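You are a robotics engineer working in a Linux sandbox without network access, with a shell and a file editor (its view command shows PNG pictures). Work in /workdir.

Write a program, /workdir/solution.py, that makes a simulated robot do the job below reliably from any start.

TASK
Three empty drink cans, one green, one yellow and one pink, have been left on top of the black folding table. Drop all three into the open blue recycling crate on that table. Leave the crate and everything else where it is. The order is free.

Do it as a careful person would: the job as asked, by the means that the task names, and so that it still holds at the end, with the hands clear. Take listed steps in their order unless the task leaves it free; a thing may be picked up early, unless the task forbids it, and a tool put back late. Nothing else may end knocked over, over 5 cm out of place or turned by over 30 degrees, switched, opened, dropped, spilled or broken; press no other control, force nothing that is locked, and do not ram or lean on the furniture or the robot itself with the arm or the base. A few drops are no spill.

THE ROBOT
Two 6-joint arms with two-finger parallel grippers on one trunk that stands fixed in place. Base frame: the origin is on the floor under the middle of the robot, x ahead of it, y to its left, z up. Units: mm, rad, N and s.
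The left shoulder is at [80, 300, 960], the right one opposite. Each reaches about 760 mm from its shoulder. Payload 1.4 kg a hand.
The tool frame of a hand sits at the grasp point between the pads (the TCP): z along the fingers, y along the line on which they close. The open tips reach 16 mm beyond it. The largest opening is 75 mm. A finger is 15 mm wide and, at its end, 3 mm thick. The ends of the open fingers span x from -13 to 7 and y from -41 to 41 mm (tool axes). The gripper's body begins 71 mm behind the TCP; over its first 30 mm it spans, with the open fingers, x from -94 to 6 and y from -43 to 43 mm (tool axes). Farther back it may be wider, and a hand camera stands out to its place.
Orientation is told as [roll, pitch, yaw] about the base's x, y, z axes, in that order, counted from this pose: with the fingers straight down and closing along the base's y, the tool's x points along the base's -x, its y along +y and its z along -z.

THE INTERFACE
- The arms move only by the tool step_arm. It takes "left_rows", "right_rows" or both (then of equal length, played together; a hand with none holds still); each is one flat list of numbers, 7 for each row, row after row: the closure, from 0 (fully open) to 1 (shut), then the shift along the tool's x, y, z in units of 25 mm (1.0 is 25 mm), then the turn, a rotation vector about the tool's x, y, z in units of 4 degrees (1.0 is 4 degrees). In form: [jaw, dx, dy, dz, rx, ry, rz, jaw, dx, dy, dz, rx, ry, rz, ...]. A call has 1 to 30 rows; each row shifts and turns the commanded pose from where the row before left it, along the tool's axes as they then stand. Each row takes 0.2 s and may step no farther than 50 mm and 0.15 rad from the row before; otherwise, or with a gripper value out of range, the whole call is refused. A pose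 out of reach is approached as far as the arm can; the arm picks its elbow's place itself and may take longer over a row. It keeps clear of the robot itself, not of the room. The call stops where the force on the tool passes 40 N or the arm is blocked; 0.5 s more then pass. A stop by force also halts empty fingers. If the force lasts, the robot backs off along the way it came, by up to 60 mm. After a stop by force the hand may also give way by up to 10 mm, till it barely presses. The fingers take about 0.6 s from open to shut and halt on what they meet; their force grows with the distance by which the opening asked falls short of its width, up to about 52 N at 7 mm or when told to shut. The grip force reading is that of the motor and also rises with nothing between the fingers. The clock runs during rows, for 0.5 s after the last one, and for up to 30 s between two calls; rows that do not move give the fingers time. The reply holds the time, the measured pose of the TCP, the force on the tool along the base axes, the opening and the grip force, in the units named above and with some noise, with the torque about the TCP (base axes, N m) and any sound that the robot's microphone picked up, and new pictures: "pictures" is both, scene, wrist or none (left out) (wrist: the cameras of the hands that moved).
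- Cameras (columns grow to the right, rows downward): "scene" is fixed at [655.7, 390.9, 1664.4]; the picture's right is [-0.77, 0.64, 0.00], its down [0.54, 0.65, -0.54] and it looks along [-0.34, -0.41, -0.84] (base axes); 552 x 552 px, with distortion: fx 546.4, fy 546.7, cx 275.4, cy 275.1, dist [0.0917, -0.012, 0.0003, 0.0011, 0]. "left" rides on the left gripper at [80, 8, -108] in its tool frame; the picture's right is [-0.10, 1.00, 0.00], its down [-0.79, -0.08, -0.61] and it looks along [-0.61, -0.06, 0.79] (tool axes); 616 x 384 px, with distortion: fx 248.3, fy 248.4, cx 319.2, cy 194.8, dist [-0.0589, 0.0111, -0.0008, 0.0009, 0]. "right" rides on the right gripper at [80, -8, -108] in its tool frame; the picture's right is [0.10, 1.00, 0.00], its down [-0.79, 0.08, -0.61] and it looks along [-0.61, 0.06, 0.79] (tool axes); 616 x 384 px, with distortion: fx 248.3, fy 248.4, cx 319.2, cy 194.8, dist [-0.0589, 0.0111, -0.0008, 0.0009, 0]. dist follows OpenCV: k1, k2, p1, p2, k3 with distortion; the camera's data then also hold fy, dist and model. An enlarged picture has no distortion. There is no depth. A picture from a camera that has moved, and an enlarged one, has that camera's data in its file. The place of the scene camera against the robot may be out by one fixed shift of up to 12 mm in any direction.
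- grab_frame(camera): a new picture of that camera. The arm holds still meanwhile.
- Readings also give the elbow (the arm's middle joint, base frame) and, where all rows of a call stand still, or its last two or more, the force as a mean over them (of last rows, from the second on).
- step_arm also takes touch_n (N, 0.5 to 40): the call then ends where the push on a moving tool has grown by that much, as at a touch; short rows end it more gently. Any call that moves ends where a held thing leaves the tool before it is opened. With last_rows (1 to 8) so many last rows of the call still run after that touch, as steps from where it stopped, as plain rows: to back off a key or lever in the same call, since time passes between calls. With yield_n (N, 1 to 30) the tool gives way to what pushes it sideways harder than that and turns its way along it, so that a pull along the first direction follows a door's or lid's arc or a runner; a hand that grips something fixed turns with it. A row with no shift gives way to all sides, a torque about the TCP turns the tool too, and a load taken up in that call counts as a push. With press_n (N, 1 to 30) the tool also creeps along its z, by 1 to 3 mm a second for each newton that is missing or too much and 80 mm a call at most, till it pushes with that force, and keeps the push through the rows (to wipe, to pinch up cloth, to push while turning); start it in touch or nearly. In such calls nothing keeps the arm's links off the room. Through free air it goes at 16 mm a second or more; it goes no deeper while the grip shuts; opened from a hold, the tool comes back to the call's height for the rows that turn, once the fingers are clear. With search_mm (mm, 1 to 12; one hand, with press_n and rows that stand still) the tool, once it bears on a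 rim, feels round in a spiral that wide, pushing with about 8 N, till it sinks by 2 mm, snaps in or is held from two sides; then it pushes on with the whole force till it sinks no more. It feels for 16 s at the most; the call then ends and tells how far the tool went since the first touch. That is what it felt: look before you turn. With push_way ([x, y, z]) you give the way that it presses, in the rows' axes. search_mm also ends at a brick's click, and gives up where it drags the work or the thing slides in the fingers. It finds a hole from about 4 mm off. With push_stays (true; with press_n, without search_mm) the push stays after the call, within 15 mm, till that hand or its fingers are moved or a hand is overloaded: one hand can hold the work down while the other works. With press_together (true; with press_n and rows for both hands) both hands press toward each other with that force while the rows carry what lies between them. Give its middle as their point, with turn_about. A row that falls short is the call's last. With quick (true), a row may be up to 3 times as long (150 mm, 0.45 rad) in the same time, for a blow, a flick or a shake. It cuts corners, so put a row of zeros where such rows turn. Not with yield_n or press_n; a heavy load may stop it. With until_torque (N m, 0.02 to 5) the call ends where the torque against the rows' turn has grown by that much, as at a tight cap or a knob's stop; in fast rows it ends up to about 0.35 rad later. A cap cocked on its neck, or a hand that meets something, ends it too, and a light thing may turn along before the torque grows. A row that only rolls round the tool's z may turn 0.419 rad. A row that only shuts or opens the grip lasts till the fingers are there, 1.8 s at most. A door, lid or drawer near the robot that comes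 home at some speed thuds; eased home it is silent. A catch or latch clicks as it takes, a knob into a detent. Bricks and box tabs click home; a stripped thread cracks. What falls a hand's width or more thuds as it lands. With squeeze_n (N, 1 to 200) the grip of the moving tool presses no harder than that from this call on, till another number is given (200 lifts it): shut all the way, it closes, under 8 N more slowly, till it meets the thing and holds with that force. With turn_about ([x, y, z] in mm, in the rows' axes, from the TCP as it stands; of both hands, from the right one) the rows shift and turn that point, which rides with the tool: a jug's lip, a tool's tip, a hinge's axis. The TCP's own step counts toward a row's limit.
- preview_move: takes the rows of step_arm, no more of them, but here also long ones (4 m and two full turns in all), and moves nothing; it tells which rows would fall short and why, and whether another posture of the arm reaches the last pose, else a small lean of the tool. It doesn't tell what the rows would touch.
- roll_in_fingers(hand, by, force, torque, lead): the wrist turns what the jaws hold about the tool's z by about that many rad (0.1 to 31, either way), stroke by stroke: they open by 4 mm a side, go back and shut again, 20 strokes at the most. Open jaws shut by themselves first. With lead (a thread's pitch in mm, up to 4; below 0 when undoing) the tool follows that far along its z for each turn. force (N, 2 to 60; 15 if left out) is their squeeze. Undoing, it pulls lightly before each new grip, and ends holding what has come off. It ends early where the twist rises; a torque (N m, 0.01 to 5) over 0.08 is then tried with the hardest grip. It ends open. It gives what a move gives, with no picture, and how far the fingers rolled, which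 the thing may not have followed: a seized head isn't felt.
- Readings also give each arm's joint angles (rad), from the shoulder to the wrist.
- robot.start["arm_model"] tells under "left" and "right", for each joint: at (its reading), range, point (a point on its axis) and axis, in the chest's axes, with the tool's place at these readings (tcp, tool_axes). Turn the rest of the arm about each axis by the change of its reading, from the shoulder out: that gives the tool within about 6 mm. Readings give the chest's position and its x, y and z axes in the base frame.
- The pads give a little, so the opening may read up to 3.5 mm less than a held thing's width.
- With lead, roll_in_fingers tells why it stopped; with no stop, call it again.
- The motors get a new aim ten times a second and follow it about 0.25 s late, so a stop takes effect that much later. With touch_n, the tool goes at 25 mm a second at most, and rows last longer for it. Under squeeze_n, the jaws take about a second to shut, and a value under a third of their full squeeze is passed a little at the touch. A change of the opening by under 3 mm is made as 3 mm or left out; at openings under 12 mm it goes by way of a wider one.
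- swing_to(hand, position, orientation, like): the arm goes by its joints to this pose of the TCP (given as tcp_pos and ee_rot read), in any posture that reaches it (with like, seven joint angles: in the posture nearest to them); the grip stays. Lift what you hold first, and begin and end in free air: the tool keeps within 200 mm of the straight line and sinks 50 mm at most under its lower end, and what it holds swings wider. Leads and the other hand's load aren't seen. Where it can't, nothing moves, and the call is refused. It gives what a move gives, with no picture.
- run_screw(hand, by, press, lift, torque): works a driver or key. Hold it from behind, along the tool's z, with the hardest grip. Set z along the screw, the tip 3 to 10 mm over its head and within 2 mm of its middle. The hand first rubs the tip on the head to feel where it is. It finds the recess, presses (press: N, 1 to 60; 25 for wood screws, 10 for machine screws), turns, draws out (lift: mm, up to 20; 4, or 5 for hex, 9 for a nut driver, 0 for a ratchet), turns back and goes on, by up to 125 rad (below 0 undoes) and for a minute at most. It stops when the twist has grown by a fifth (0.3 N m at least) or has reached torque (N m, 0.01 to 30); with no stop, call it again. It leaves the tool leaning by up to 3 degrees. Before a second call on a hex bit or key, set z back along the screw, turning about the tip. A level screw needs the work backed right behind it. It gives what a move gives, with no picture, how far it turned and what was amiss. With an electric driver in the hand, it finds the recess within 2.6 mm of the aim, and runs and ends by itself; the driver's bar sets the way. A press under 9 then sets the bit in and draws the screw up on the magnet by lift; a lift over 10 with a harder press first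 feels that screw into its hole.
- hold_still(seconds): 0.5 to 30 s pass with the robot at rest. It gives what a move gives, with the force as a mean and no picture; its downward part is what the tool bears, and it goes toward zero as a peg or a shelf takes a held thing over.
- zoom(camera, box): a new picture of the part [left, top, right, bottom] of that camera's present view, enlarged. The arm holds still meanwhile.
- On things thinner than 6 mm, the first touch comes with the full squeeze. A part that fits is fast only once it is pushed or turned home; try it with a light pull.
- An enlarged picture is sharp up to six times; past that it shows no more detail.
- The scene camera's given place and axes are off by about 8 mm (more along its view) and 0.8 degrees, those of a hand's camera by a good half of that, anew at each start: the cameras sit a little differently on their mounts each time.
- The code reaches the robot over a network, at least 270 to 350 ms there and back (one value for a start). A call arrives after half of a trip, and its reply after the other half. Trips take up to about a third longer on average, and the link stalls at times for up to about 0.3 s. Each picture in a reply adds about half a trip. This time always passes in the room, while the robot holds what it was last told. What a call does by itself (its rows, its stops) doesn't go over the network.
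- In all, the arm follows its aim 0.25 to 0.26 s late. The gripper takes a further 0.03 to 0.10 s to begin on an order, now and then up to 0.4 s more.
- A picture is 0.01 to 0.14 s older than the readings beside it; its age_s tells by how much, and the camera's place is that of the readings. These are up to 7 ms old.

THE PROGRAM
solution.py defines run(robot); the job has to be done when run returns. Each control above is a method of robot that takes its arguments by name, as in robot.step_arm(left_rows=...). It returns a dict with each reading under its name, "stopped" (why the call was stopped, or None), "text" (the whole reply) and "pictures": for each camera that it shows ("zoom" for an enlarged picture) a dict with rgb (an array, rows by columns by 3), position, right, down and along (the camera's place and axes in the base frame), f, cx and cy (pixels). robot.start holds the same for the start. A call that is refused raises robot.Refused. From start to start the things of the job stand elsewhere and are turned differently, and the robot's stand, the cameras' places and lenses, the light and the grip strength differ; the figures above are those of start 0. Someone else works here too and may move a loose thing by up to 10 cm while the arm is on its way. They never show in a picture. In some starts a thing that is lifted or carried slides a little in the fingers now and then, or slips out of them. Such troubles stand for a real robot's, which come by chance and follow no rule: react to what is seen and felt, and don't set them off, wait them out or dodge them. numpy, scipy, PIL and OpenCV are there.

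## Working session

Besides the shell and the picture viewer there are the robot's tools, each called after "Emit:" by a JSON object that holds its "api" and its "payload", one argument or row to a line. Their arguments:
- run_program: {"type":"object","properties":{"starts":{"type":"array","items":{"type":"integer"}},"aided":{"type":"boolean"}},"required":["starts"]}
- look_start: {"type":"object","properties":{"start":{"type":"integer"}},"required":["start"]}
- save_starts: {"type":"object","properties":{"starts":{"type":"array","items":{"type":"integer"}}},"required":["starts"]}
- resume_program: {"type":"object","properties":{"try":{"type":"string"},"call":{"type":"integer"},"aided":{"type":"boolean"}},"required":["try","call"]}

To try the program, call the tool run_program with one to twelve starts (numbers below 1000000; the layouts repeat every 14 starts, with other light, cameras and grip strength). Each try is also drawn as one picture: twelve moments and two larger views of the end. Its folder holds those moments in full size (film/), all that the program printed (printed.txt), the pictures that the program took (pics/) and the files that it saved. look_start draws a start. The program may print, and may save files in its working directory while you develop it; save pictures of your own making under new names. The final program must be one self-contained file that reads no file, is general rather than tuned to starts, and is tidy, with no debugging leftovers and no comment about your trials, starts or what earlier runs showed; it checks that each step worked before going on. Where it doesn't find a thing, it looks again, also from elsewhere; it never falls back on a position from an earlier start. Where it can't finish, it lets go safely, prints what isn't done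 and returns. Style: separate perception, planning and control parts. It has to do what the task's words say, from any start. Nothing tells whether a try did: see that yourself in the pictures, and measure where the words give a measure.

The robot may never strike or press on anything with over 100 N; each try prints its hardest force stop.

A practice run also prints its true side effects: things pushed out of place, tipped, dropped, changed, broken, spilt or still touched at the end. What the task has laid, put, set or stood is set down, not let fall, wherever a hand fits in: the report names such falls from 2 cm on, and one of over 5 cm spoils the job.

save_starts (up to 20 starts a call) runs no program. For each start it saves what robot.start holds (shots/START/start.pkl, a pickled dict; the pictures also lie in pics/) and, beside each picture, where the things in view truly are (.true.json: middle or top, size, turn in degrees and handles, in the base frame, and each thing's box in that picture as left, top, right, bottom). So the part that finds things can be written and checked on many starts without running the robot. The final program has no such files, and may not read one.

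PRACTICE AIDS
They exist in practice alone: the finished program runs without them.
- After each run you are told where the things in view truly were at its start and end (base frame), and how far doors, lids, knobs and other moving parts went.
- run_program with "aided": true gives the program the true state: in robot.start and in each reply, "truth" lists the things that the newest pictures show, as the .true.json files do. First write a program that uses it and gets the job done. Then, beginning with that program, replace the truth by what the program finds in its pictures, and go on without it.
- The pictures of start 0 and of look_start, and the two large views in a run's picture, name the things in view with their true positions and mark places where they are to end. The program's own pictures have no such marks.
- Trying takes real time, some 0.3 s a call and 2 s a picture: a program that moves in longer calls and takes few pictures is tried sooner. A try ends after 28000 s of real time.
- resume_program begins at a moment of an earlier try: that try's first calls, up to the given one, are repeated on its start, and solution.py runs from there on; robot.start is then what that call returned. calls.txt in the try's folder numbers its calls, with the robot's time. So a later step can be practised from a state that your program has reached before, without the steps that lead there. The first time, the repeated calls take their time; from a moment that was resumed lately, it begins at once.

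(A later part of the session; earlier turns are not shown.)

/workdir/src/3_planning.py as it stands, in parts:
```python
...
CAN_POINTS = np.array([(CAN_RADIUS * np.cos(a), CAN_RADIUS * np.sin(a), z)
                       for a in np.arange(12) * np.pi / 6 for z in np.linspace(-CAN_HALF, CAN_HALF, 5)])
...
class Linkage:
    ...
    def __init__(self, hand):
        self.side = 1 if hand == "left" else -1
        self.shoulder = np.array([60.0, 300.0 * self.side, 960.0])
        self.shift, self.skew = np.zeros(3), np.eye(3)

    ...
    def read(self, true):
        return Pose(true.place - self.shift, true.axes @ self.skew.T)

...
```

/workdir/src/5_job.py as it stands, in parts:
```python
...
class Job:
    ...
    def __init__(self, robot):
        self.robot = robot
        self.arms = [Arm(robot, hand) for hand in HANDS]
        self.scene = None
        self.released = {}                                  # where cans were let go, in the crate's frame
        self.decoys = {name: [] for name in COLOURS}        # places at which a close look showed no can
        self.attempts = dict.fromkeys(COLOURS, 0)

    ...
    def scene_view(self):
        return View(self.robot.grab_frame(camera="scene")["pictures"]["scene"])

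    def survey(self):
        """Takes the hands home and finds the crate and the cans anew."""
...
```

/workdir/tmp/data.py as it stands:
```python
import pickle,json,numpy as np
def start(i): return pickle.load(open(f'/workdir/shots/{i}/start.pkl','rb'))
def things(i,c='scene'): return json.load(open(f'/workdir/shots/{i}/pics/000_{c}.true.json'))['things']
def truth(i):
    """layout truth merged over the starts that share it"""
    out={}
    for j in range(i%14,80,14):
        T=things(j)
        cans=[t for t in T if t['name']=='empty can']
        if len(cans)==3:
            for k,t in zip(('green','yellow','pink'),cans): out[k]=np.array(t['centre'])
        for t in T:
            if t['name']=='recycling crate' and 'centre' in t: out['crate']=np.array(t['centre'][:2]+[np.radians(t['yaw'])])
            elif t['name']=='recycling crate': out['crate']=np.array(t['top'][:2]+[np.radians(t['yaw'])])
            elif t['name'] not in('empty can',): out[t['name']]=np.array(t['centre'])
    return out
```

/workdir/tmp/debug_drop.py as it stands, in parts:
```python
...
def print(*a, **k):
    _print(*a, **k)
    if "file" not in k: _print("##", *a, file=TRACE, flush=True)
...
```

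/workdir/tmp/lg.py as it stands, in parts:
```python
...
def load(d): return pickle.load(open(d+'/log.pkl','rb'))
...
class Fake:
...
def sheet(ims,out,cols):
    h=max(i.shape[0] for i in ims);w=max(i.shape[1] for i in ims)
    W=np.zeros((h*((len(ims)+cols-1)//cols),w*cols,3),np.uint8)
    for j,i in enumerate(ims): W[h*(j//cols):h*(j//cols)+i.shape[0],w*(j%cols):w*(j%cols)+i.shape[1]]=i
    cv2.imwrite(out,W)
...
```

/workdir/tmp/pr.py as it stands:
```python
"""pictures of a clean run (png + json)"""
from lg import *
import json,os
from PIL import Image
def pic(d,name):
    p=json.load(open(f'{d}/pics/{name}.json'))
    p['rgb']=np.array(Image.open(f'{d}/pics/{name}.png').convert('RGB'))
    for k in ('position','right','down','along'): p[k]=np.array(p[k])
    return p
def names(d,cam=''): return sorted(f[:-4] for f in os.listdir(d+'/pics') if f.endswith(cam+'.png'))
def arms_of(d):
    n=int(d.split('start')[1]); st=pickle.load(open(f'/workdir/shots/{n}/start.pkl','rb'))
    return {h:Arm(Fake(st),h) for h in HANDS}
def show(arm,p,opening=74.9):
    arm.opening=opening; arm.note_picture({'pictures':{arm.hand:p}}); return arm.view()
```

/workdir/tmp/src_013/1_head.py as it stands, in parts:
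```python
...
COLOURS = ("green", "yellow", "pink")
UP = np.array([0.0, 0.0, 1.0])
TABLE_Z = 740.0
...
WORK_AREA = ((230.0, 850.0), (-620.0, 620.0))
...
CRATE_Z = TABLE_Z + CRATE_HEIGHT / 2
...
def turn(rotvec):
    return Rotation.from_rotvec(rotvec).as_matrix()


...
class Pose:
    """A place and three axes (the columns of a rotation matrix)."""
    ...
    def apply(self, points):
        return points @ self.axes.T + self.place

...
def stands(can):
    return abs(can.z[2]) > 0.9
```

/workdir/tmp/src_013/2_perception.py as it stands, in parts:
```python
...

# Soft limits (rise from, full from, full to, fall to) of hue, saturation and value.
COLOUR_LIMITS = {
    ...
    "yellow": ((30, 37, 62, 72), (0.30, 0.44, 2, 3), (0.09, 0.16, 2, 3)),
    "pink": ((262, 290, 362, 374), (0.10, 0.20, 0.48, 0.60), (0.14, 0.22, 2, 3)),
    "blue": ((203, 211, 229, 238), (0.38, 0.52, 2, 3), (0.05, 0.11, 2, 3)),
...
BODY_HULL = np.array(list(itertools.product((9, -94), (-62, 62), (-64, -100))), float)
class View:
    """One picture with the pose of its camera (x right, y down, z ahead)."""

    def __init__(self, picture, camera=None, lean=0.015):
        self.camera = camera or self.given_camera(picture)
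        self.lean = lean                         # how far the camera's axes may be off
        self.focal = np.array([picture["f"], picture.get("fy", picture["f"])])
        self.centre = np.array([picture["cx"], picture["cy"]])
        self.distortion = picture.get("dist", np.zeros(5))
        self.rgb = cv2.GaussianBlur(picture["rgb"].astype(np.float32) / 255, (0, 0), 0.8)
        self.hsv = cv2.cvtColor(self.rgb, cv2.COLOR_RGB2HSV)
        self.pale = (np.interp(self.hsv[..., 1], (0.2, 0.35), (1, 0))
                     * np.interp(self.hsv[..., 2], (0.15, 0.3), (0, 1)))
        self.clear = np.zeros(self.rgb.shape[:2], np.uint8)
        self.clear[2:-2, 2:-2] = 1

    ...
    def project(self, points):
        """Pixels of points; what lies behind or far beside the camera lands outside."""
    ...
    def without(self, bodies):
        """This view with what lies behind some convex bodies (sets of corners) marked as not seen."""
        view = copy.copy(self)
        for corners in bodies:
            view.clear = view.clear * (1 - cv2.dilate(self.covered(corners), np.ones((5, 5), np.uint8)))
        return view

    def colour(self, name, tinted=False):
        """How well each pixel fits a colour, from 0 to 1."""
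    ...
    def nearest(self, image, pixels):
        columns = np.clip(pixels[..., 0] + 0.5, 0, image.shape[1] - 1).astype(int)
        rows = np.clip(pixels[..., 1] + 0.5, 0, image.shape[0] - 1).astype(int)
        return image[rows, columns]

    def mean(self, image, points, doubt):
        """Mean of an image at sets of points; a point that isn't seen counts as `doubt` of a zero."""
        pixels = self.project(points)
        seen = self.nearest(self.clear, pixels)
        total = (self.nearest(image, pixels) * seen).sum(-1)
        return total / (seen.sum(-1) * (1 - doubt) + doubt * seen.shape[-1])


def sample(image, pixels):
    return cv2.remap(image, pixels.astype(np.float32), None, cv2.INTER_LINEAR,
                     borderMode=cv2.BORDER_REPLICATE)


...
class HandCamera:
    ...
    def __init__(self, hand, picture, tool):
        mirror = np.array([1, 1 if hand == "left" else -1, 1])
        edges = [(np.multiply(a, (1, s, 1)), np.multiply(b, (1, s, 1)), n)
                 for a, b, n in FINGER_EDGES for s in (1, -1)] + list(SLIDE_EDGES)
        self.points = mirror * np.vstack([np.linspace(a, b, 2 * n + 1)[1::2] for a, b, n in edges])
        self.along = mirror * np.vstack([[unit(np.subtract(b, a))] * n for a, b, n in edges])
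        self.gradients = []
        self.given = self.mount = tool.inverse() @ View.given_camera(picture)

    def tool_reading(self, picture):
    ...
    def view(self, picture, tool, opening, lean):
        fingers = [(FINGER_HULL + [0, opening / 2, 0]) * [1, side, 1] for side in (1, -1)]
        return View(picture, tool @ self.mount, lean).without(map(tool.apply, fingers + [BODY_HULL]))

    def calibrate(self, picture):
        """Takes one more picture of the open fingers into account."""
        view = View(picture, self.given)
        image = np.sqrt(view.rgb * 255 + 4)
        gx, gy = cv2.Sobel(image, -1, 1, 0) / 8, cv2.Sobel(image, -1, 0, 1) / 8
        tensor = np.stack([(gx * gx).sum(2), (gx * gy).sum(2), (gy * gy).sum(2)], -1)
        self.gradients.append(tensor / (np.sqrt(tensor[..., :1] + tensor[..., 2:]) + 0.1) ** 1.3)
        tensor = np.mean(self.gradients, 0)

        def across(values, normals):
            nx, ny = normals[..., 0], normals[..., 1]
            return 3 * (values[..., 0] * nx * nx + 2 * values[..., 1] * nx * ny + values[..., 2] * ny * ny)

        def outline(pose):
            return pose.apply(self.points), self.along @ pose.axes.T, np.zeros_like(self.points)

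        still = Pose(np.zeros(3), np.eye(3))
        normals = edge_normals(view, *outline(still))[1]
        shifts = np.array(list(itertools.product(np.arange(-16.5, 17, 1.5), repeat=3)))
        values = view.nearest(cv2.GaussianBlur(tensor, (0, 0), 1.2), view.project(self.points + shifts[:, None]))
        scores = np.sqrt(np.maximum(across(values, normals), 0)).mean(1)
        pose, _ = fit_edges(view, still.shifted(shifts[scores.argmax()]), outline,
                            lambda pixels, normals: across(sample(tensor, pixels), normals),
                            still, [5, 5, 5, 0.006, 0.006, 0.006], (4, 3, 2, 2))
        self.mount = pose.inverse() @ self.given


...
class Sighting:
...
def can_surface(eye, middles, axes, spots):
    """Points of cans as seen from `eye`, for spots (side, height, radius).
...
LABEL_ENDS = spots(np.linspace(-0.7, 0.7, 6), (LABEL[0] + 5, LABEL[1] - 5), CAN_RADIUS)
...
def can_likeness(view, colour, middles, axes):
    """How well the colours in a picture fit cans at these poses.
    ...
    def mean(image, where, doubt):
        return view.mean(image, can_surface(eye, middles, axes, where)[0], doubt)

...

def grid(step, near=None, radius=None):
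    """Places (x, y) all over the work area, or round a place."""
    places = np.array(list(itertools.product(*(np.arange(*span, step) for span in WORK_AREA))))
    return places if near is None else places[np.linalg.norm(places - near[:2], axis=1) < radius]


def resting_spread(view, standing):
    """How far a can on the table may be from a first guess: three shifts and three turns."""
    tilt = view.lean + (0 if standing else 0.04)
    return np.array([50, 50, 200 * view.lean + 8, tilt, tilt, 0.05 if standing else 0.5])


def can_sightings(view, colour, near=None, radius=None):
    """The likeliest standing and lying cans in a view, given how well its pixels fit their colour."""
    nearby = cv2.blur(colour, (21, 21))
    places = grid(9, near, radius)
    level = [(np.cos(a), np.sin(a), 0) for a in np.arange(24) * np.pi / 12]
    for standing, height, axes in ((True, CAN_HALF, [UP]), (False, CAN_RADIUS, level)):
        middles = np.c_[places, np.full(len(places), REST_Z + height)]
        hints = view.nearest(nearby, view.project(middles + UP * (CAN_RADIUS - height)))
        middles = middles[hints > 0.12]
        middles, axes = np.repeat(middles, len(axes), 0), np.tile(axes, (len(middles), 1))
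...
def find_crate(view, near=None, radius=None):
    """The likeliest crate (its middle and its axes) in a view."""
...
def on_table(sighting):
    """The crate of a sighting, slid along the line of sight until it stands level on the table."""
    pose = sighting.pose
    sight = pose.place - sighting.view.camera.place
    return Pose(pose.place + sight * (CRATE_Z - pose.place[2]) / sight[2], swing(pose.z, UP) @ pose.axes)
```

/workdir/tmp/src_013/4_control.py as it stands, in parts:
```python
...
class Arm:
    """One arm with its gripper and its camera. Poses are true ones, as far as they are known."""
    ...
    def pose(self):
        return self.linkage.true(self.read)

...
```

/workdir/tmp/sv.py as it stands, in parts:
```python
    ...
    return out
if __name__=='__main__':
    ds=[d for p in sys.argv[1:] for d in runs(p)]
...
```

```bash
cd /workdir/tmp && cat > se.py <<'EOF'
"""evaluate finding on all saved starts: python se.py OUT [patch.py]"""
from pr import *
import lg, multiprocessing as mp
cv2.setNumThreads(1)
if len(sys.argv)>2 and sys.argv[2].endswith('.py'): exec(open(sys.argv[2]).read(),lg.__dict__); globals().update({k:v for k,v in lg.__dict__.items() if not k.startswith('__')})
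def one(i):
    st=pickle.load(open(f'/workdir/shots/{i}/start.pkl','rb'));T=layout(i);out=[]
    crate=Pose(np.r_[T['crate'][:2],CRATE_Z],turn(UP*T['crate'][2]))
    for cam in ('scene','left','right'):
        if cam=='scene':
            v=View(st['pictures']['scene']);s=find_crate(v)
            out.append(dict(i=i,cam=cam,name='crate',q=s.quality,err=np.linalg.norm(on_table(s).place-crate.place),fs=0,fl=0))
        else:
            arm=Arm(Fake(st),cam);v=arm.view()
        for name in ('green','yellow') if cam=='right' else ('pink',) if cam=='left' else COLOURS:
            can=Pose(T[name],np.eye(3));px=v.project(can.apply(CAN_POINTS))
            vis=v.nearest(v.clear,px).mean()
            r=dict(i=i,cam=cam,name=name,q=0,fs=0,fl=0,vis=vis,err=0,fp=None)
            c=v.colour(name);pose=can
            for s in can_sightings(v,c):
                d=np.linalg.norm(s.pose.place-can.place)
                if d<(45 if cam=='scene' else 80) and stands(s.pose):
                    if s.quality>r['q']: r['q']=s.quality;r['err']=d;pose=s.pose
                elif d>120:
                    k='fs' if stands(s.pose) else 'fl'
                    if s.quality>r[k]: r[k]=s.quality;r['fp']=s.pose.place
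            px=v.project(can_surface(v.camera.place,pose.place,pose.z,LABEL_ENDS)[0])
            r['hsv']=np.median(v.nearest(v.hsv,px)+np.where(v.nearest(v.hsv,px)[:,:1]<20,[360,0,0],0),0);r['like']=float(can_likeness(v,c,pose.place,pose.z))
            u=v.project(pose.place);h=int(95*v.focal[0]/np.linalg.norm(pose.place-v.camera.place))
            r['crop']=cv2.resize(cv2.getRectSubPix(st['pictures'][cam]['rgb'],(2*h,2*h),tuple(map(float,np.clip(u,0,[v.clear.shape[1]-1,v.clear.shape[0]-1])))),(120,120))
            out.append(r)
    return out
if __name__=='__main__':
    ids=sorted(int(x) for x in os.listdir('/workdir/shots'))
    with mp.Pool(2) as P: S=sum(P.map(one,ids),[])
    pickle.dump(S,open(sys.argv[1]+'.pkl','wb'))
    pc=lambda a,q=(0,1,3,10,50):np.percentile(a,q).round(2).tolist()
    R=[r for r in S if r['name']=='crate'];print('crate q',pc([r['q'] for r in R]),'err',pc([r['err'] for r in R],(50,90,100)))
    ims=[]
    for cam in ('scene','hand'):
        for name in COLOURS:
            A=[r for r in S if r['name']==name and (r['cam']=='scene')==(cam=='scene')];R=[r for r in A if r['vis']>0.95]
            print(cam,name,len(R),'q',pc([r['q'] for r in R]),'n<.4',sum(r['q']<.4 for r in R),'n<.55',sum(r['q']<.55 for r in R),'false standing',pc([r['fs'] for r in A],(90,97,100)),'lying',pc([r['fl'] for r in A],(90,97,100)))
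            H=np.array([r['hsv'] for r in R if r['q']>.15]);print('     h',pc(H[:,0],(0,3,50,97,100)),'s',pc(H[:,1],(0,3,50,97,100)),'v',pc(H[:,2],(0,3,50,97,100)))
            for r in sorted(R,key=lambda r:r['q'])[:12]:
                im=r['crop'][...,::-1].copy();cv2.putText(im,f"{r['i']} {r['q']:.2f}",(2,12),0,.4,(0,255,255),1);ims.append(im)
    sheet(ims,'o.png',12)
EOF
time python se.py se0
```

```text
crate q [0.6, 0.65, 0.69, 0.77, 0.95] err [12.73, 26.77, 43.68]
scene green 202 q [0.0, 0.3, 0.48, 0.69, 0.9] n<.4 4 n<.55 9 false standing [0.0, 0.0, 0.0] lying [0.0, 0.0, 0.0]
     h [89.98, 104.93, 134.12, 150.95, 168.76] s [0.17, 0.27, 0.44, 0.54, 0.58] v [0.11, 0.12, 0.23, 0.45, 0.53]
scene yellow 202 q [0.0, 0.28, 0.63, 0.75, 0.87] n<.4 4 n<.55 4 false standing [0.13, 0.17, 0.21] lying [0.2, 0.23, 0.34]
     h [34.52, 39.63, 47.76, 54.62, 60.37] s [0.43, 0.48, 0.58, 0.75, 0.76] v [0.17, 0.23, 0.37, 0.74, 0.8]
scene pink 201 q [0.0, 0.0, 0.0, 0.21, 0.59] n<.4 59 n<.55 93 false standing [0.08, 0.12, 0.25] lying [0.17, 0.21, 0.28]
     h [248.46, 258.69, 316.07, 347.54, 357.89] s [0.03, 0.12, 0.24, 0.54, 0.62] v [0.22, 0.3, 0.55, 0.93, 0.95]
hand green 45 q [0.54, 0.54, 0.57, 0.77, 0.91] n<.4 0 n<.55 2 false standing [0.0, 0.0, 0.0] lying [0.0, 0.0, 0.0]
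     h [112.33, 113.38, 127.43, 142.47, 149.0] s [0.27, 0.31, 0.41, 0.5, 0.51] v [0.13, 0.14, 0.2, 0.3, 0.31]
hand yellow 52 q [0.63, 0.65, 0.71, 0.78, 0.89] n<.4 0 n<.55 0 false standing [0.17, 0.23, 0.25] lying [0.36, 0.41, 0.51]
     h [41.51, 41.75, 46.32, 52.29, 53.85] s [0.36, 0.44, 0.59, 0.64, 0.66] v [0.26, 0.28, 0.37, 0.47, 0.53]
hand pink 124 q [0.0, 0.06, 0.45, 0.59, 0.83] n<.4 3 n<.55 12 false standing [0.13, 0.17, 0.24] lying [0.26, 0.32, 0.4]
     h [321.81, 326.55, 344.1, 357.02, 360.11] s [0.19, 0.21, 0.29, 0.35, 0.39] v [0.17, 0.3, 0.41, 0.57, 0.64]
real	4m14.111s
user	6m10.598s
sys	0m17.986s
```

View /workdir/tmp/o.png

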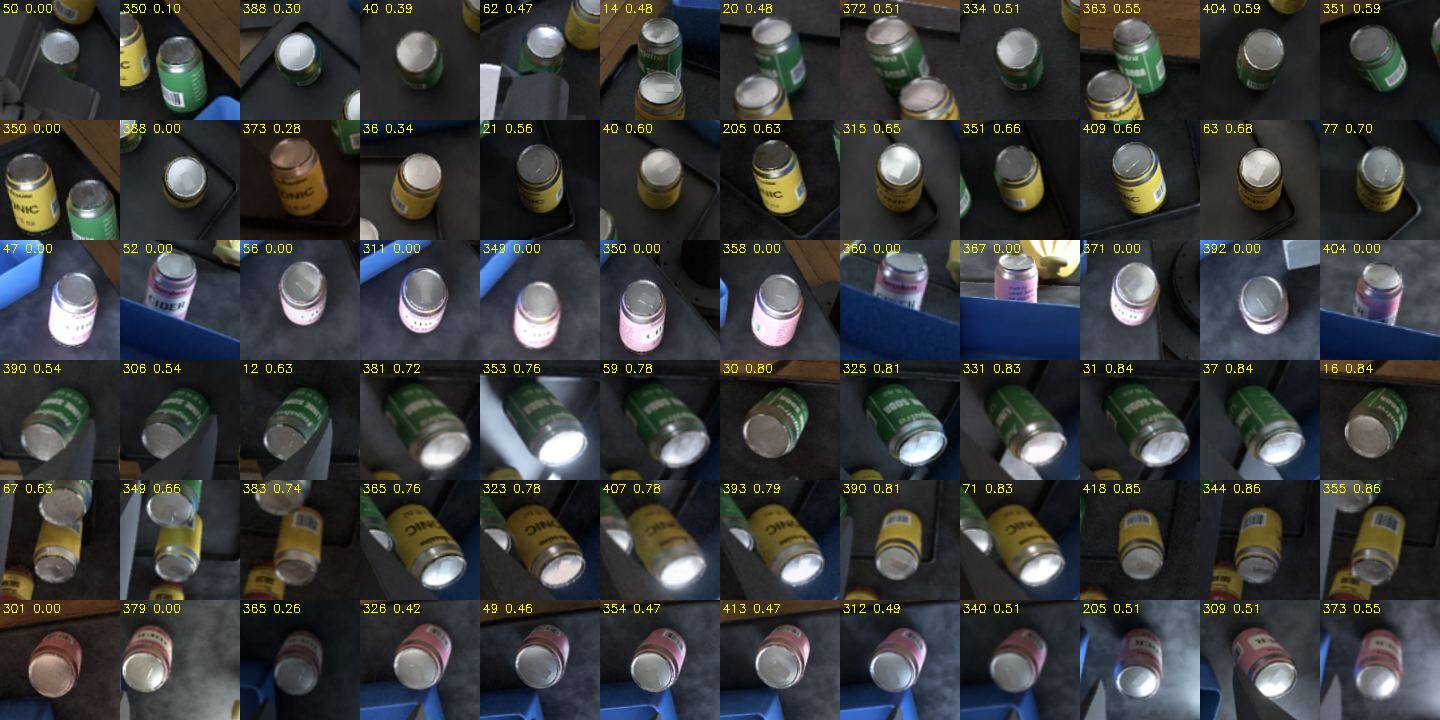

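```bash
cd /workdir/tmp && python - <<'EOF'
from pr import *
ims=[]
for i,c in [(301,'left'),(379,'left'),(365,'left'),(373,'left'),(301,'right'),(373,'scene')]:
    im=pickle.load(open(f'/workdir/shots/{i}/start.pkl','rb'))['pictures'][c]['rgb'][...,::-1].copy()
    if c=='scene': im=cv2.resize(im,(384,384))
    cv2.putText(im,f'{i} {c}',(4,14),0,.5,(0,255,255),1);ims.append(im)
sheet(ims,'o.png',2)
S=pickle.load(open('se0.pkl','rb'))
for r in S:
    if r['i'] in (301,379,365,373,205,350): print(r['i'],r['cam'],r['name'],round(r['q'],2),round(r['err']),r.get('hsv',np.zeros(3))*[1,100,100],r.get('vis'))
EOF
```

```text
205 scene crate 0.94 9 [0. 0. 0.] None
205 scene green 0.71 15 [140.2  45.5  35.5] 1.0
205 scene yellow 0.63 12 [51.2 52.1 65.9] 1.0
205 scene pink 0.36 13 [327.4   8.8  93.3] 1.0
205 left pink 0.51 11 [326.2  31.8  28.3] 1.0
205 right green 0.84 20 [120.7  47.2  19.6] 0.8666666666666667
205 right yellow 0.47 20 [52.2 40.8 49.4] 0.4
301 scene crate 0.96 12 [0. 0. 0.] None
301 scene green 0.92 13 [116.9  38.9  14.5] 1.0
301 scene yellow 0.81 13 [44.9 65.5 27.1] 1.0
301 scene pink 0.83 13 [345.3  30.3  39.2] 1.0
301 left pink 0 0 [367.6  41.5  28.5] 1.0
301 right green 0.03 22 [195.3  18.7  20.8] 0.5833333333333334
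301 right yellow 0 0 [211.4   9.6  32.4] 0.0
350 scene crate 0.9 44 [0. 0. 0.] None
350 scene green 0.1 43 [141.5  30.4  38.6] 1.0
350 scene yellow 0 0 [136.7   7.   29.4] 1.0
350 scene pink 0 0 [226.9   7.1  50.2] 1.0
350 left pink 0.72 12 [342.6  30.9  34.4] 1.0
350 right green 0.28 24 [117.2  29.7  18. ] 0.65
350 right yellow 0.16 20 [31.2 38.4 10.1] 0.0
365 scene crate 0.98 7 [0. 0. 0.] None
365 scene green 0.88 3 [130.2  33.7  16.8] 1.0
365 scene yellow 0.75 4 [48.2 58.1 29.8] 1.0
365 scene pink 0.65 10 [329.8  28.6  39.5] 1.0
365 left pink 0.26 16 [343.1  32.6  16.9] 1.0
365 right green 0.33 40 [131.4  43.   14.4] 0.6666666666666666
365 right yellow 0.76 46 [47.8 60.  32.2] 1.0
373 scene crate 1.0 16 [0. 0. 0.] None
373 scene green 0.66 27 [99.4 38.8 19.4] 1.0
373 scene yellow 0.28 24 [34.5 75.6 35.9] 1.0
373 scene pink 0.22 11 [357.9  31.3  84.3] 1.0
373 left pink 0.55 11 [345.8  32.5  38.4] 1.0
373 right green 0.89 20 [124.   43.8  19.3] 0.95
373 right yellow 0.64 22 [44.1 58.7 42.1] 0.6666666666666666
379 scene crate 0.99 15 [0. 0. 0.] None
379 scene green 0.64 19 [114.   28.5  43.4] 1.0
379 scene yellow 0.81 24 [47.9 61.2 49.7] 1.0
379 scene pink 0.77 17 [342.9  21.4  84.1] 1.0
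379 left pink 0.0 42 [167.6   4.3  30. ] 1.0
379 right green 0.87 14 [118.3  45.4  17.1] 0.9666666666666667
379 right yellow 0.87 21 [44.9 66.5 30.5] 1.0
```

View /workdir/tmp/o.png

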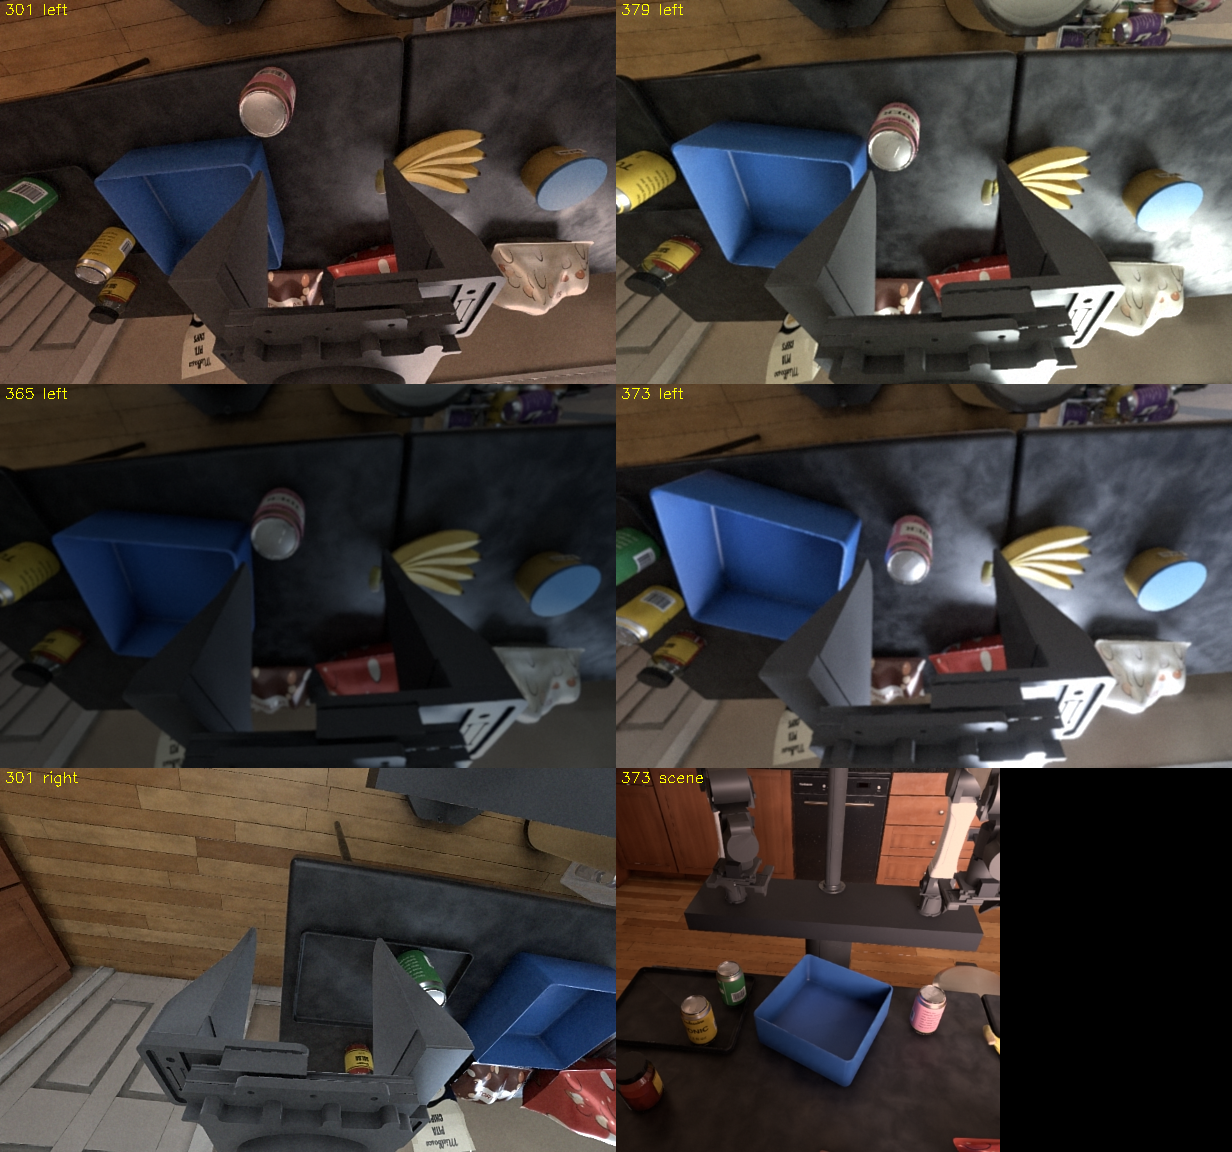

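```bash
cd /workdir/tmp && cat > wb.py <<'EOF'
from pr import *
def mode(c,start=(0,0),w=(0.2,0.12,0.08,0.06,0.06)):
    m=np.array(start,float)
    for s in w:
        k=np.exp(-((c-m)**2).sum(1)/(2*s*s));m=k@c/k.sum()
    return m
def est(p):
    v=View(p);rgb=cv2.blur(p['rgb'].astype(np.float32)/255,(5,5))
    a=rgb[2::5,2::5].reshape(-1,3)
    pts=np.c_[grid(15),np.full(len(grid(15)),TABLE_Z)];pts=pts[(pts[:,0]>300)&(pts[:,0]<750)]
    px=v.project(pts);ok=v.nearest(v.clear,px)>0;b=v.nearest(rgb,px)[ok]
    out=[]
    for x in (a,b):
        y=x[(x.min(1)>0.04)&(x.max(1)<0.85)];c=np.log(y[:,[0,2]]/y[:,1:2])
        out+=[*mode(c),np.median(x.max(1)),x.mean()]
    return np.array(out)
if __name__=='__main__':
    S=pickle.load(open('se0.pkl','rb'));E={}
    for i in sorted({r['i'] for r in S}):
        st=pickle.load(open(f'/workdir/shots/{i}/start.pkl','rb'))
        for c in ('scene','left','right'): E[i,c]=est(st['pictures'][c])
    pickle.dump(E,open('wb.pkl','wb'))
    np.set_printoptions(precision=3)
    for c in ('scene','left','right'):
        A=np.array([v for k,v in E.items() if k[1]==c]);print(c,'\n',np.percentile(A,[0,3,50,97,100],axis=0))
    for cam in ('scene','hand'):
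        for name in COLOURS:
            R=[r for r in S if r['name']==name and (r['cam']=='scene')==(cam=='scene') and r['vis']>.8 and (r['q']>.25 or r['i']==301)]
            hsv=np.array([r['hsv'] for r in R],np.float32);hsv[:,0]%=360;rgb=cv2.cvtColor(hsv[None],cv2.COLOR_HSV2RGB)[0]
            e=np.array([E[r['i'],r['cam']] for r in R])
            for lab,g in (('raw',np.ones((len(R),3))),('all/med',np.exp(-np.c_[e[:,0],0*e[:,0],e[:,1]])*0.27/e[:,2:3]),('tab/med',np.exp(-np.c_[e[:,4],0*e[:,0],e[:,5]])*0.2/e[:,6:7]),('tab/mean',np.exp(-np.c_[e[:,4],0*e[:,0],e[:,5]])*0.27/e[:,3:4])):
                h=cv2.cvtColor((rgb*g).astype(np.float32)[None],cv2.COLOR_RGB2HSV)[0];h[:,0]+=360*(h[:,0]<20)
                print(cam,name,len(R),lab.ljust(8),*[np.percentile(h[:,k]*(1,100,100)[k],[0,3,50,97,100]).round().astype(int).tolist() for k in range(3)])
    for d in ('016_start205','015_start20931'):
        for n in names('/workdir/runs/'+d,'left')[:9]+names('/workdir/runs/'+d,'right')[:12]: print(d,n,est(pic('/workdir/runs/'+d,n)))
EOF
python wb.py
```

```text
scene 
 [[-0.155 -0.107  0.173  0.181 -0.151 -0.132  0.16   0.162]
 [-0.115 -0.041  0.207  0.214 -0.114 -0.051  0.179  0.18 ]
 [-0.029  0.057  0.267  0.259 -0.026  0.051  0.229  0.225]
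 [ 0.051  0.147  0.343  0.324  0.052  0.142  0.323  0.291]
 [ 0.215  0.206  0.475  0.414  0.233  0.219  0.39   0.341]]
left 
 [[-0.129 -0.087  0.117  0.118 -0.144 -0.067  0.11   0.097]
 [-0.095 -0.042  0.213  0.222 -0.107 -0.012  0.182  0.179]
 [-0.027  0.061  0.294  0.283 -0.039  0.089  0.268  0.245]
 [ 0.073  0.143  0.377  0.356  0.06   0.162  0.341  0.318]
 [ 0.199  0.164  0.433  0.398  0.199  0.181  0.455  0.4  ]]
right 
 [[-0.126 -0.138  0.19   0.175 -0.152 -0.119  0.138  0.128]
 [-0.08  -0.088  0.214  0.193 -0.087 -0.083  0.155  0.141]
 [ 0.017 -0.001  0.272  0.229 -0.001  0.019  0.208  0.196]
 [ 0.092  0.077  0.333  0.283  0.087  0.109  0.273  0.252]
 [ 0.204  0.137  0.403  0.317  0.198  0.146  0.328  0.319]]
scene green 200 raw      [90, 105, 134, 151, 169] [17, 27, 44, 54, 58] [11, 12, 23, 45, 53]
scene green 200 all/med  [98, 107, 125, 137, 141] [13, 26, 42, 53, 59] [10, 12, 24, 45, 54]
scene green 200 tab/med  [96, 108, 128, 141, 144] [12, 26, 43, 53, 59] [7, 10, 20, 39, 51]
scene green 200 tab/mean [96, 108, 128, 141, 144] [12, 26, 43, 53, 59] [10, 12, 24, 48, 58]
scene yellow 200 raw      [35, 40, 48, 55, 60] [43, 48, 58, 75, 76] [17, 23, 37, 74, 80]
scene yellow 200 all/med  [39, 41, 46, 49, 51] [52, 55, 61, 74, 78] [19, 24, 38, 77, 94]
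scene yellow 200 tab/med  [39, 41, 46, 50, 52] [52, 53, 61, 74, 79] [14, 20, 32, 62, 73]
scene yellow 200 tab/mean [39, 41, 46, 50, 52] [52, 53, 61, 74, 79] [19, 23, 38, 77, 87]
scene pink 177 raw      [248, 261, 317, 347, 353] [9, 12, 24, 54, 62] [22, 30, 56, 93, 95]
scene pink 177 all/med  [251, 268, 336, 363, 373] [13, 16, 25, 52, 60] [22, 32, 59, 96, 118]
scene pink 177 tab/med  [253, 270, 329, 360, 374] [8, 13, 26, 52, 58] [20, 26, 50, 92, 108]
scene pink 177 tab/mean [253, 270, 329, 360, 374] [8, 13, 26, 52, 58] [24, 32, 59, 100, 115]
hand green 77 raw      [97, 113, 128, 141, 149] [25, 27, 42, 49, 51] [13, 14, 20, 30, 32]
hand green 77 all/med  [120, 122, 128, 140, 148] [28, 30, 42, 49, 50] [14, 15, 21, 29, 33]
hand green 77 tab/med  [114, 116, 124, 131, 132] [23, 29, 41, 49, 50] [12, 14, 19, 28, 33]
hand green 77 tab/mean [114, 116, 124, 131, 132] [23, 29, 41, 49, 50] [17, 18, 23, 33, 35]
hand yellow 56 raw      [42, 42, 46, 54, 54] [36, 44, 59, 65, 66] [26, 29, 37, 46, 53]
hand yellow 56 all/med  [44, 45, 47, 51, 56] [29, 43, 59, 65, 65] [29, 29, 38, 53, 55]
hand yellow 56 tab/med  [43, 44, 45, 49, 51] [33, 47, 61, 67, 67] [27, 29, 35, 47, 50]
hand yellow 56 tab/mean [43, 44, 45, 49, 51] [33, 47, 61, 67, 67] [36, 37, 44, 52, 52]
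hand pink 136 raw      [322, 327, 344, 357, 368] [19, 22, 30, 36, 42] [17, 29, 41, 56, 64]
hand pink 136 all/med  [343, 345, 355, 364, 367] [22, 26, 31, 35, 41] [28, 32, 38, 55, 58]
hand pink 136 tab/med  [346, 349, 357, 366, 370] [23, 26, 33, 36, 43] [21, 24, 32, 44, 51]
hand pink 136 tab/mean [346, 349, 357, 366, 370] [23, 26, 33, 36, 43] [28, 32, 40, 52, 54]
016_start205 000_left [-0.106  0.104  0.234  0.287 -0.111  0.114  0.298  0.294]
016_start205 004_left [-0.076  0.063  0.174  0.251 -0.12   0.124  0.201  0.228]
016_start205 037_left [-0.083  0.072  0.157  0.23  -0.121  0.124  0.165  0.2  ]
016_start205 041_left [-0.067  0.036  0.195  0.267 -0.117  0.121  0.199  0.24 ]
016_start205 043_left [-0.068  0.038  0.2    0.274 -0.119  0.125  0.205  0.249]
016_start205 045_left [-0.056  0.026  0.218  0.292 -0.118  0.127  0.22   0.269]
016_start205 049_left [-0.084  0.073  0.167  0.242 -0.118  0.123  0.177  0.212]
016_start205 053_left [-0.068  0.057  0.172  0.173 -0.111  0.118  0.173  0.192]
016_start205 061_left [-0.099  0.095  0.23   0.263 -0.122  0.125  0.246  0.283]
016_start205 000_right [ 0.033 -0.019  0.244  0.248 -0.009  0.04   0.246  0.287]
016_start205 005_right [ 0.056 -0.055  0.257  0.279 -0.042  0.07   0.282  0.286]
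016_start205 008_right [ 0.055 -0.072  0.263  0.272 -0.027  0.055  0.284  0.24 ]
016_start205 010_right [ 0.056 -0.076  0.195  0.233 -0.009  0.035  0.256  0.193]
016_start205 012_right [ 0.056 -0.076  0.187  0.225 -0.011  0.04   0.247  0.184]
016_start205 015_right [ 0.062 -0.077  0.182  0.229  0.002  0.017  0.234  0.197]
016_start205 018_right [ 0.059 -0.06   0.158  0.203  0.041 -0.037  0.201  0.16 ]
016_start205 025_right [-0.023  0.04   0.317  0.299 -0.061  0.09   0.352  0.335]
016_start205 038_right [ 0.051 -0.047  0.268  0.289 -0.043  0.071  0.286  0.29 ]
016_start205 050_right [ 0.051 -0.047  0.269  0.287 -0.043  0.071  0.285  0.289]
016_start205 057_right [ 0.056 -0.058  0.284  0.28  -0.041  0.072  0.333  0.336]
016_start205 065_right [ 0.067 -0.067  0.227  0.201 -0.033  0.06   0.22   0.222]
015_start20931 000_left [-0.017  0.036  0.238  0.23  -0.032  0.07   0.226  0.197]
015_start20931 004_left [-0.016  0.029  0.292  0.292 -0.045  0.09   0.258  0.223]
015_start20931 008_left [-0.003  0.009  0.303  0.296 -0.048  0.099  0.285  0.233]
015_start20931 010_left [-0.011  0.022  0.285  0.281 -0.048  0.098  0.279  0.23 ]
015_start20931 014_left [-0.003  0.026  0.316  0.296 -0.044  0.092  0.339  0.282]
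015_start20931 016_left [-0.005  0.029  0.312  0.291 -0.044  0.093  0.335  0.278]
015_start20931 018_left [-0.02   0.052  0.305  0.287 -0.042  0.09   0.343  0.286]
015_start20931 021_left [-0.033  0.068  0.277  0.262 -0.037  0.083  0.322  0.253]
015_start20931 028_left [ 0.005  0.005  0.274  0.241  0.026 -0.023  0.351  0.316]
015_start20931 000_right [-0.021 -0.     0.227  0.209 -0.027  0.016  0.195  0.181]
015_start20931 005_right [-0.013 -0.012  0.271  0.253 -0.02   0.003  0.211  0.181]
015_start20931 041_right [-0.015 -0.011  0.272  0.256 -0.034  0.02   0.207  0.186]
015_start20931 044_right [ 0.003 -0.033  0.276  0.262  0.008 -0.041  0.218  0.187]
015_start20931 046_right [ 0.003 -0.034  0.275  0.26   0.007 -0.04   0.215  0.189]
015_start20931 050_right [ 0.023 -0.055  0.22   0.213  0.013 -0.046  0.219  0.187]
015_start20931 052_right [ 0.022 -0.055  0.218  0.212  0.012 -0.043  0.218  0.185]
015_start20931 054_right [ 0.021 -0.056  0.203  0.21   0.006 -0.044  0.205  0.182]
015_start20931 057_right [ 0.014 -0.053  0.162  0.19   0.003 -0.04   0.195  0.161]
015_start20931 064_right [-0.032  0.016  0.279  0.279 -0.058  0.063  0.212  0.186]
015_start20931 077_right [-0.012 -0.011  0.276  0.262 -0.03   0.018  0.202  0.19 ]
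015_start20931 080_right [-0.009 -0.016  0.251  0.264 -0.021  0.002  0.204  0.192]
```

```bash
cd /workdir && cp -r src tmp/src_016 && cat tmp/sub.py && python - <<'EOF'
import sys; sys.path.insert(0,'tmp')
def sub(path, old, new):
    s = open(path).read()
    assert s.count(old) == 1, (path, old, s.count(old))
    open(path, "w").write(s.replace(old, new))
L="src/3_planning.py"; J="src/5_job.py"; P="src/2_perception.py"; C="src/4_control.py"
sub(P, '''# Soft limits (rise from''', '''# Pictures are balanced so that the table has this tint and the median pixel this brightness.
TABLE_TINT = np.array([0.97, 1.0, 1.06])
MEDIAN_VALUE = 0.28
# Soft limits (rise from''')
sub(P, '''(0.10, 0.20, 0.48, 0.60), (0.14, 0.22, 2, 3)),''', '''(0.10, 0.20, 0.48, 0.60), (0.10, 0.18, 2, 3)),''')
sub(P, '''    def __init__(self, picture, camera=None, lean=0.015):
''', '''    def __init__(self, picture, gains=1.0, camera=None, lean=0.015):
''')
sub(P, '''        self.rgb = cv2.GaussianBlur(picture["rgb"].astype(np.float32) / 255, (0, 0), 0.8)
        self.hsv = cv2.cvtColor(self.rgb, cv2.COLOR_RGB2HSV)
''', '''        self.rgb = cv2.GaussianBlur(np.minimum(picture["rgb"] / 255 * gains, 1).astype(np.float32), (0, 0), 0.8)
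        self.hsv = cv2.cvtColor(self.rgb, cv2.COLOR_RGB2HSV)
        self.hsv[..., 2] = np.minimum(self.hsv[..., 2] * MEDIAN_VALUE / max(np.median(self.hsv[..., 2]), 0.1), 1)
''')
sub(P, "np.interp(self.hsv[..., 2], (0.15, 0.3), (0, 1)))", "np.interp(self.hsv[..., 2], (0.12, 0.26), (0, 1)))")
sub(P, '''def sample(image, pixels):''', '''def grid(step, near=None, radius=None):
    """Places (x, y) all over the work area, or round a place."""
    places = np.array(list(itertools.product(*(np.arange(*span, step) for span in WORK_AREA))))
    return places if near is None else places[np.linalg.norm(places - near[:2], axis=1) < radius]


def white_balance(picture):
    """The gains that undo a camera's colour cast, from the commonest near-grey tint on the table."""
    view = View(picture)
    pixels = view.project(np.pad(grid(15), ((0, 0), (0, 1))) + UP * TABLE_Z)
    colours = view.nearest(cv2.blur(view.rgb, (5, 5)), pixels)[view.nearest(view.clear, pixels) > 0]
    tints = np.log(colours[(colours.min(1) > 0.04) & (colours.max(1) < 0.85)] / TABLE_TINT)
    tints -= tints.mean(1, keepdims=True)
    cast = np.zeros(3)
    for width in (0.16, 0.1, 0.07, 0.05, 0.05):
        weights = np.exp(-0.5 * np.square((tints - cast) / width).sum(1))
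        cast = weights @ tints / (weights.sum() + 1)
    return np.exp(cast.max() - cast)


def sample(image, pixels):''')
sub(P, '''def grid(step, near=None, radius=None):
    """Places (x, y) all over the work area, or round a place."""
    places = np.array(list(itertools.product(*(np.arange(*span, step) for span in WORK_AREA))))
    return places if near is None else places[np.linalg.norm(places - near[:2], axis=1) < radius]


def resting_spread''', '''def resting_spread''')
sub(P, '''        self.gradients = []
''', '''        self.gradients = []
        self.gains = white_balance(picture)
''')
sub(P, '''        return View(picture, tool @ self.mount, lean).without(map(tool.apply, fingers + [BODY_HULL]))
''', '''        return View(picture, self.gains, tool @ self.mount, lean).without(map(tool.apply, fingers + [BODY_HULL]))
''')
sub(P, "view = View(picture, self.given)", "view = View(picture, camera=self.given)")
sub(J, '''        self.scene = None
''', '''        self.scene_gains = white_balance(robot.start["pictures"]["scene"])
        self.scene = None
''')
sub(J, '''["pictures"]["scene"])

    def survey''', '''["pictures"]["scene"], self.scene_gains)

    def survey''')
EOF
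cd tmp && sed -i "s/v=View(st\['pictures'\]\['scene'\]);/v=View(st['pictures']['scene'],white_balance(st['pictures']['scene']));/" se.py && python w1.py | grep -v "^ends\|^mid\|^lid" && time python se.py se1
```

```text
def sub(p,old,new,end=None):
    s=open(p).read()
    if end is not None:
        i=s.index(old);j=s.index(end,i);old=s[i:j]
    assert s.count(old)==1,(p,old,s.count(old))
    open(p,'w').write(s.replace(old,new))
H,P,L,C,J,D=['/workdir/src/'+n for n in ('1_head.py','2_perception.py','3_planning.py','4_control.py','5_job.py')]+['/workdir/tmp/debug.py']
{'green': array([ 392., -226.,  805.]), 'yellow': array([ 515., -267.,  805.]), 'pink': array([413., 266., 801.]), 'crate': array([444. ,  22. ,   2.7]), 'bunch of bananas': array([470., 480., 773.]), 'tray': array([ 430., -357.,  750.]), 'jar': array([ 670., -337.,  800.])}
crate 0.7723804189342012
004_left 0.67 [-9.2  1.8  3. ] [-0.3 -0.4 57.3] like 0.6195426020576331
041_left 0.52 [ -1.5   1.5 -10.4] [ 2.2 -0.6 57.3] like 0.5322867917502387
043_left 0.52 [-10.1   2.9   1.6] [ 0.  -0.  57.3] like 0.5530049474165774
045_left 0.47 [ -1.3   3.  -10.5] [ 2.4 -0.4 57.2] like 0.5213139280228799
164_left 0.52 [-8.7  3.5  1.2] [-0.1 -0.2 57.3] like 0.5234842196531106
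crate q [0.64, 0.65, 0.72, 0.79, 0.95] err [12.56, 26.6, 43.73]
scene green 202 q [0.05, 0.15, 0.5, 0.73, 0.9] n<.4 3 n<.55 7 false standing [0.0, 0.0, 0.0] lying [0.0, 0.0, 0.0]
     h [105.45, 114.72, 136.47, 148.21, 185.21] s [0.15, 0.26, 0.44, 0.54, 0.58] v [0.11, 0.12, 0.24, 0.46, 0.55]
scene yellow 202 q [0.0, 0.33, 0.63, 0.76, 0.88] n<.4 3 n<.55 3 false standing [0.15, 0.21, 0.26] lying [0.19, 0.24, 0.35]
     h [40.29, 42.27, 48.31, 52.93, 54.47] s [0.47, 0.48, 0.57, 0.71, 0.77] v [0.2, 0.24, 0.38, 0.75, 0.93]
scene pink 201 q [0.0, 0.0, 0.0, 0.21, 0.58] n<.4 60 n<.55 96 false standing [0.08, 0.12, 0.24] lying [0.22, 0.24, 0.29]
     h [224.96, 253.77, 307.42, 346.09, 355.06] s [0.07, 0.12, 0.24, 0.54, 0.61] v [0.26, 0.33, 0.56, 0.92, 1.0]
hand green 45 q [0.51, 0.51, 0.55, 0.78, 0.93] n<.4 0 n<.55 2 false standing [0.0, 0.0, 0.0] lying [0.0, 0.0, 0.0]
     h [124.05, 126.35, 133.26, 139.06, 149.52] s [0.28, 0.3, 0.42, 0.52, 0.54] v [0.15, 0.15, 0.21, 0.31, 0.35]
hand yellow 52 q [0.67, 0.67, 0.71, 0.8, 0.89] n<.4 0 n<.55 0 false standing [0.18, 0.23, 0.25] lying [0.35, 0.39, 0.47]
     h [45.28, 46.37, 48.04, 51.79, 52.77] s [0.25, 0.43, 0.57, 0.63, 0.65] v [0.31, 0.32, 0.39, 0.52, 0.54]
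hand pink 124 q [0.25, 0.33, 0.39, 0.6, 0.83] n<.4 4 n<.55 10 false standing [0.12, 0.15, 0.17] lying [0.25, 0.31, 0.41]
     h [272.49, 337.85, 345.33, 354.78, 359.94] s [0.1, 0.18, 0.29, 0.32, 0.39] v [0.3, 0.32, 0.38, 0.54, 0.59]
real	4m29.177s
user	6m27.558s
sys	0m17.501s
```

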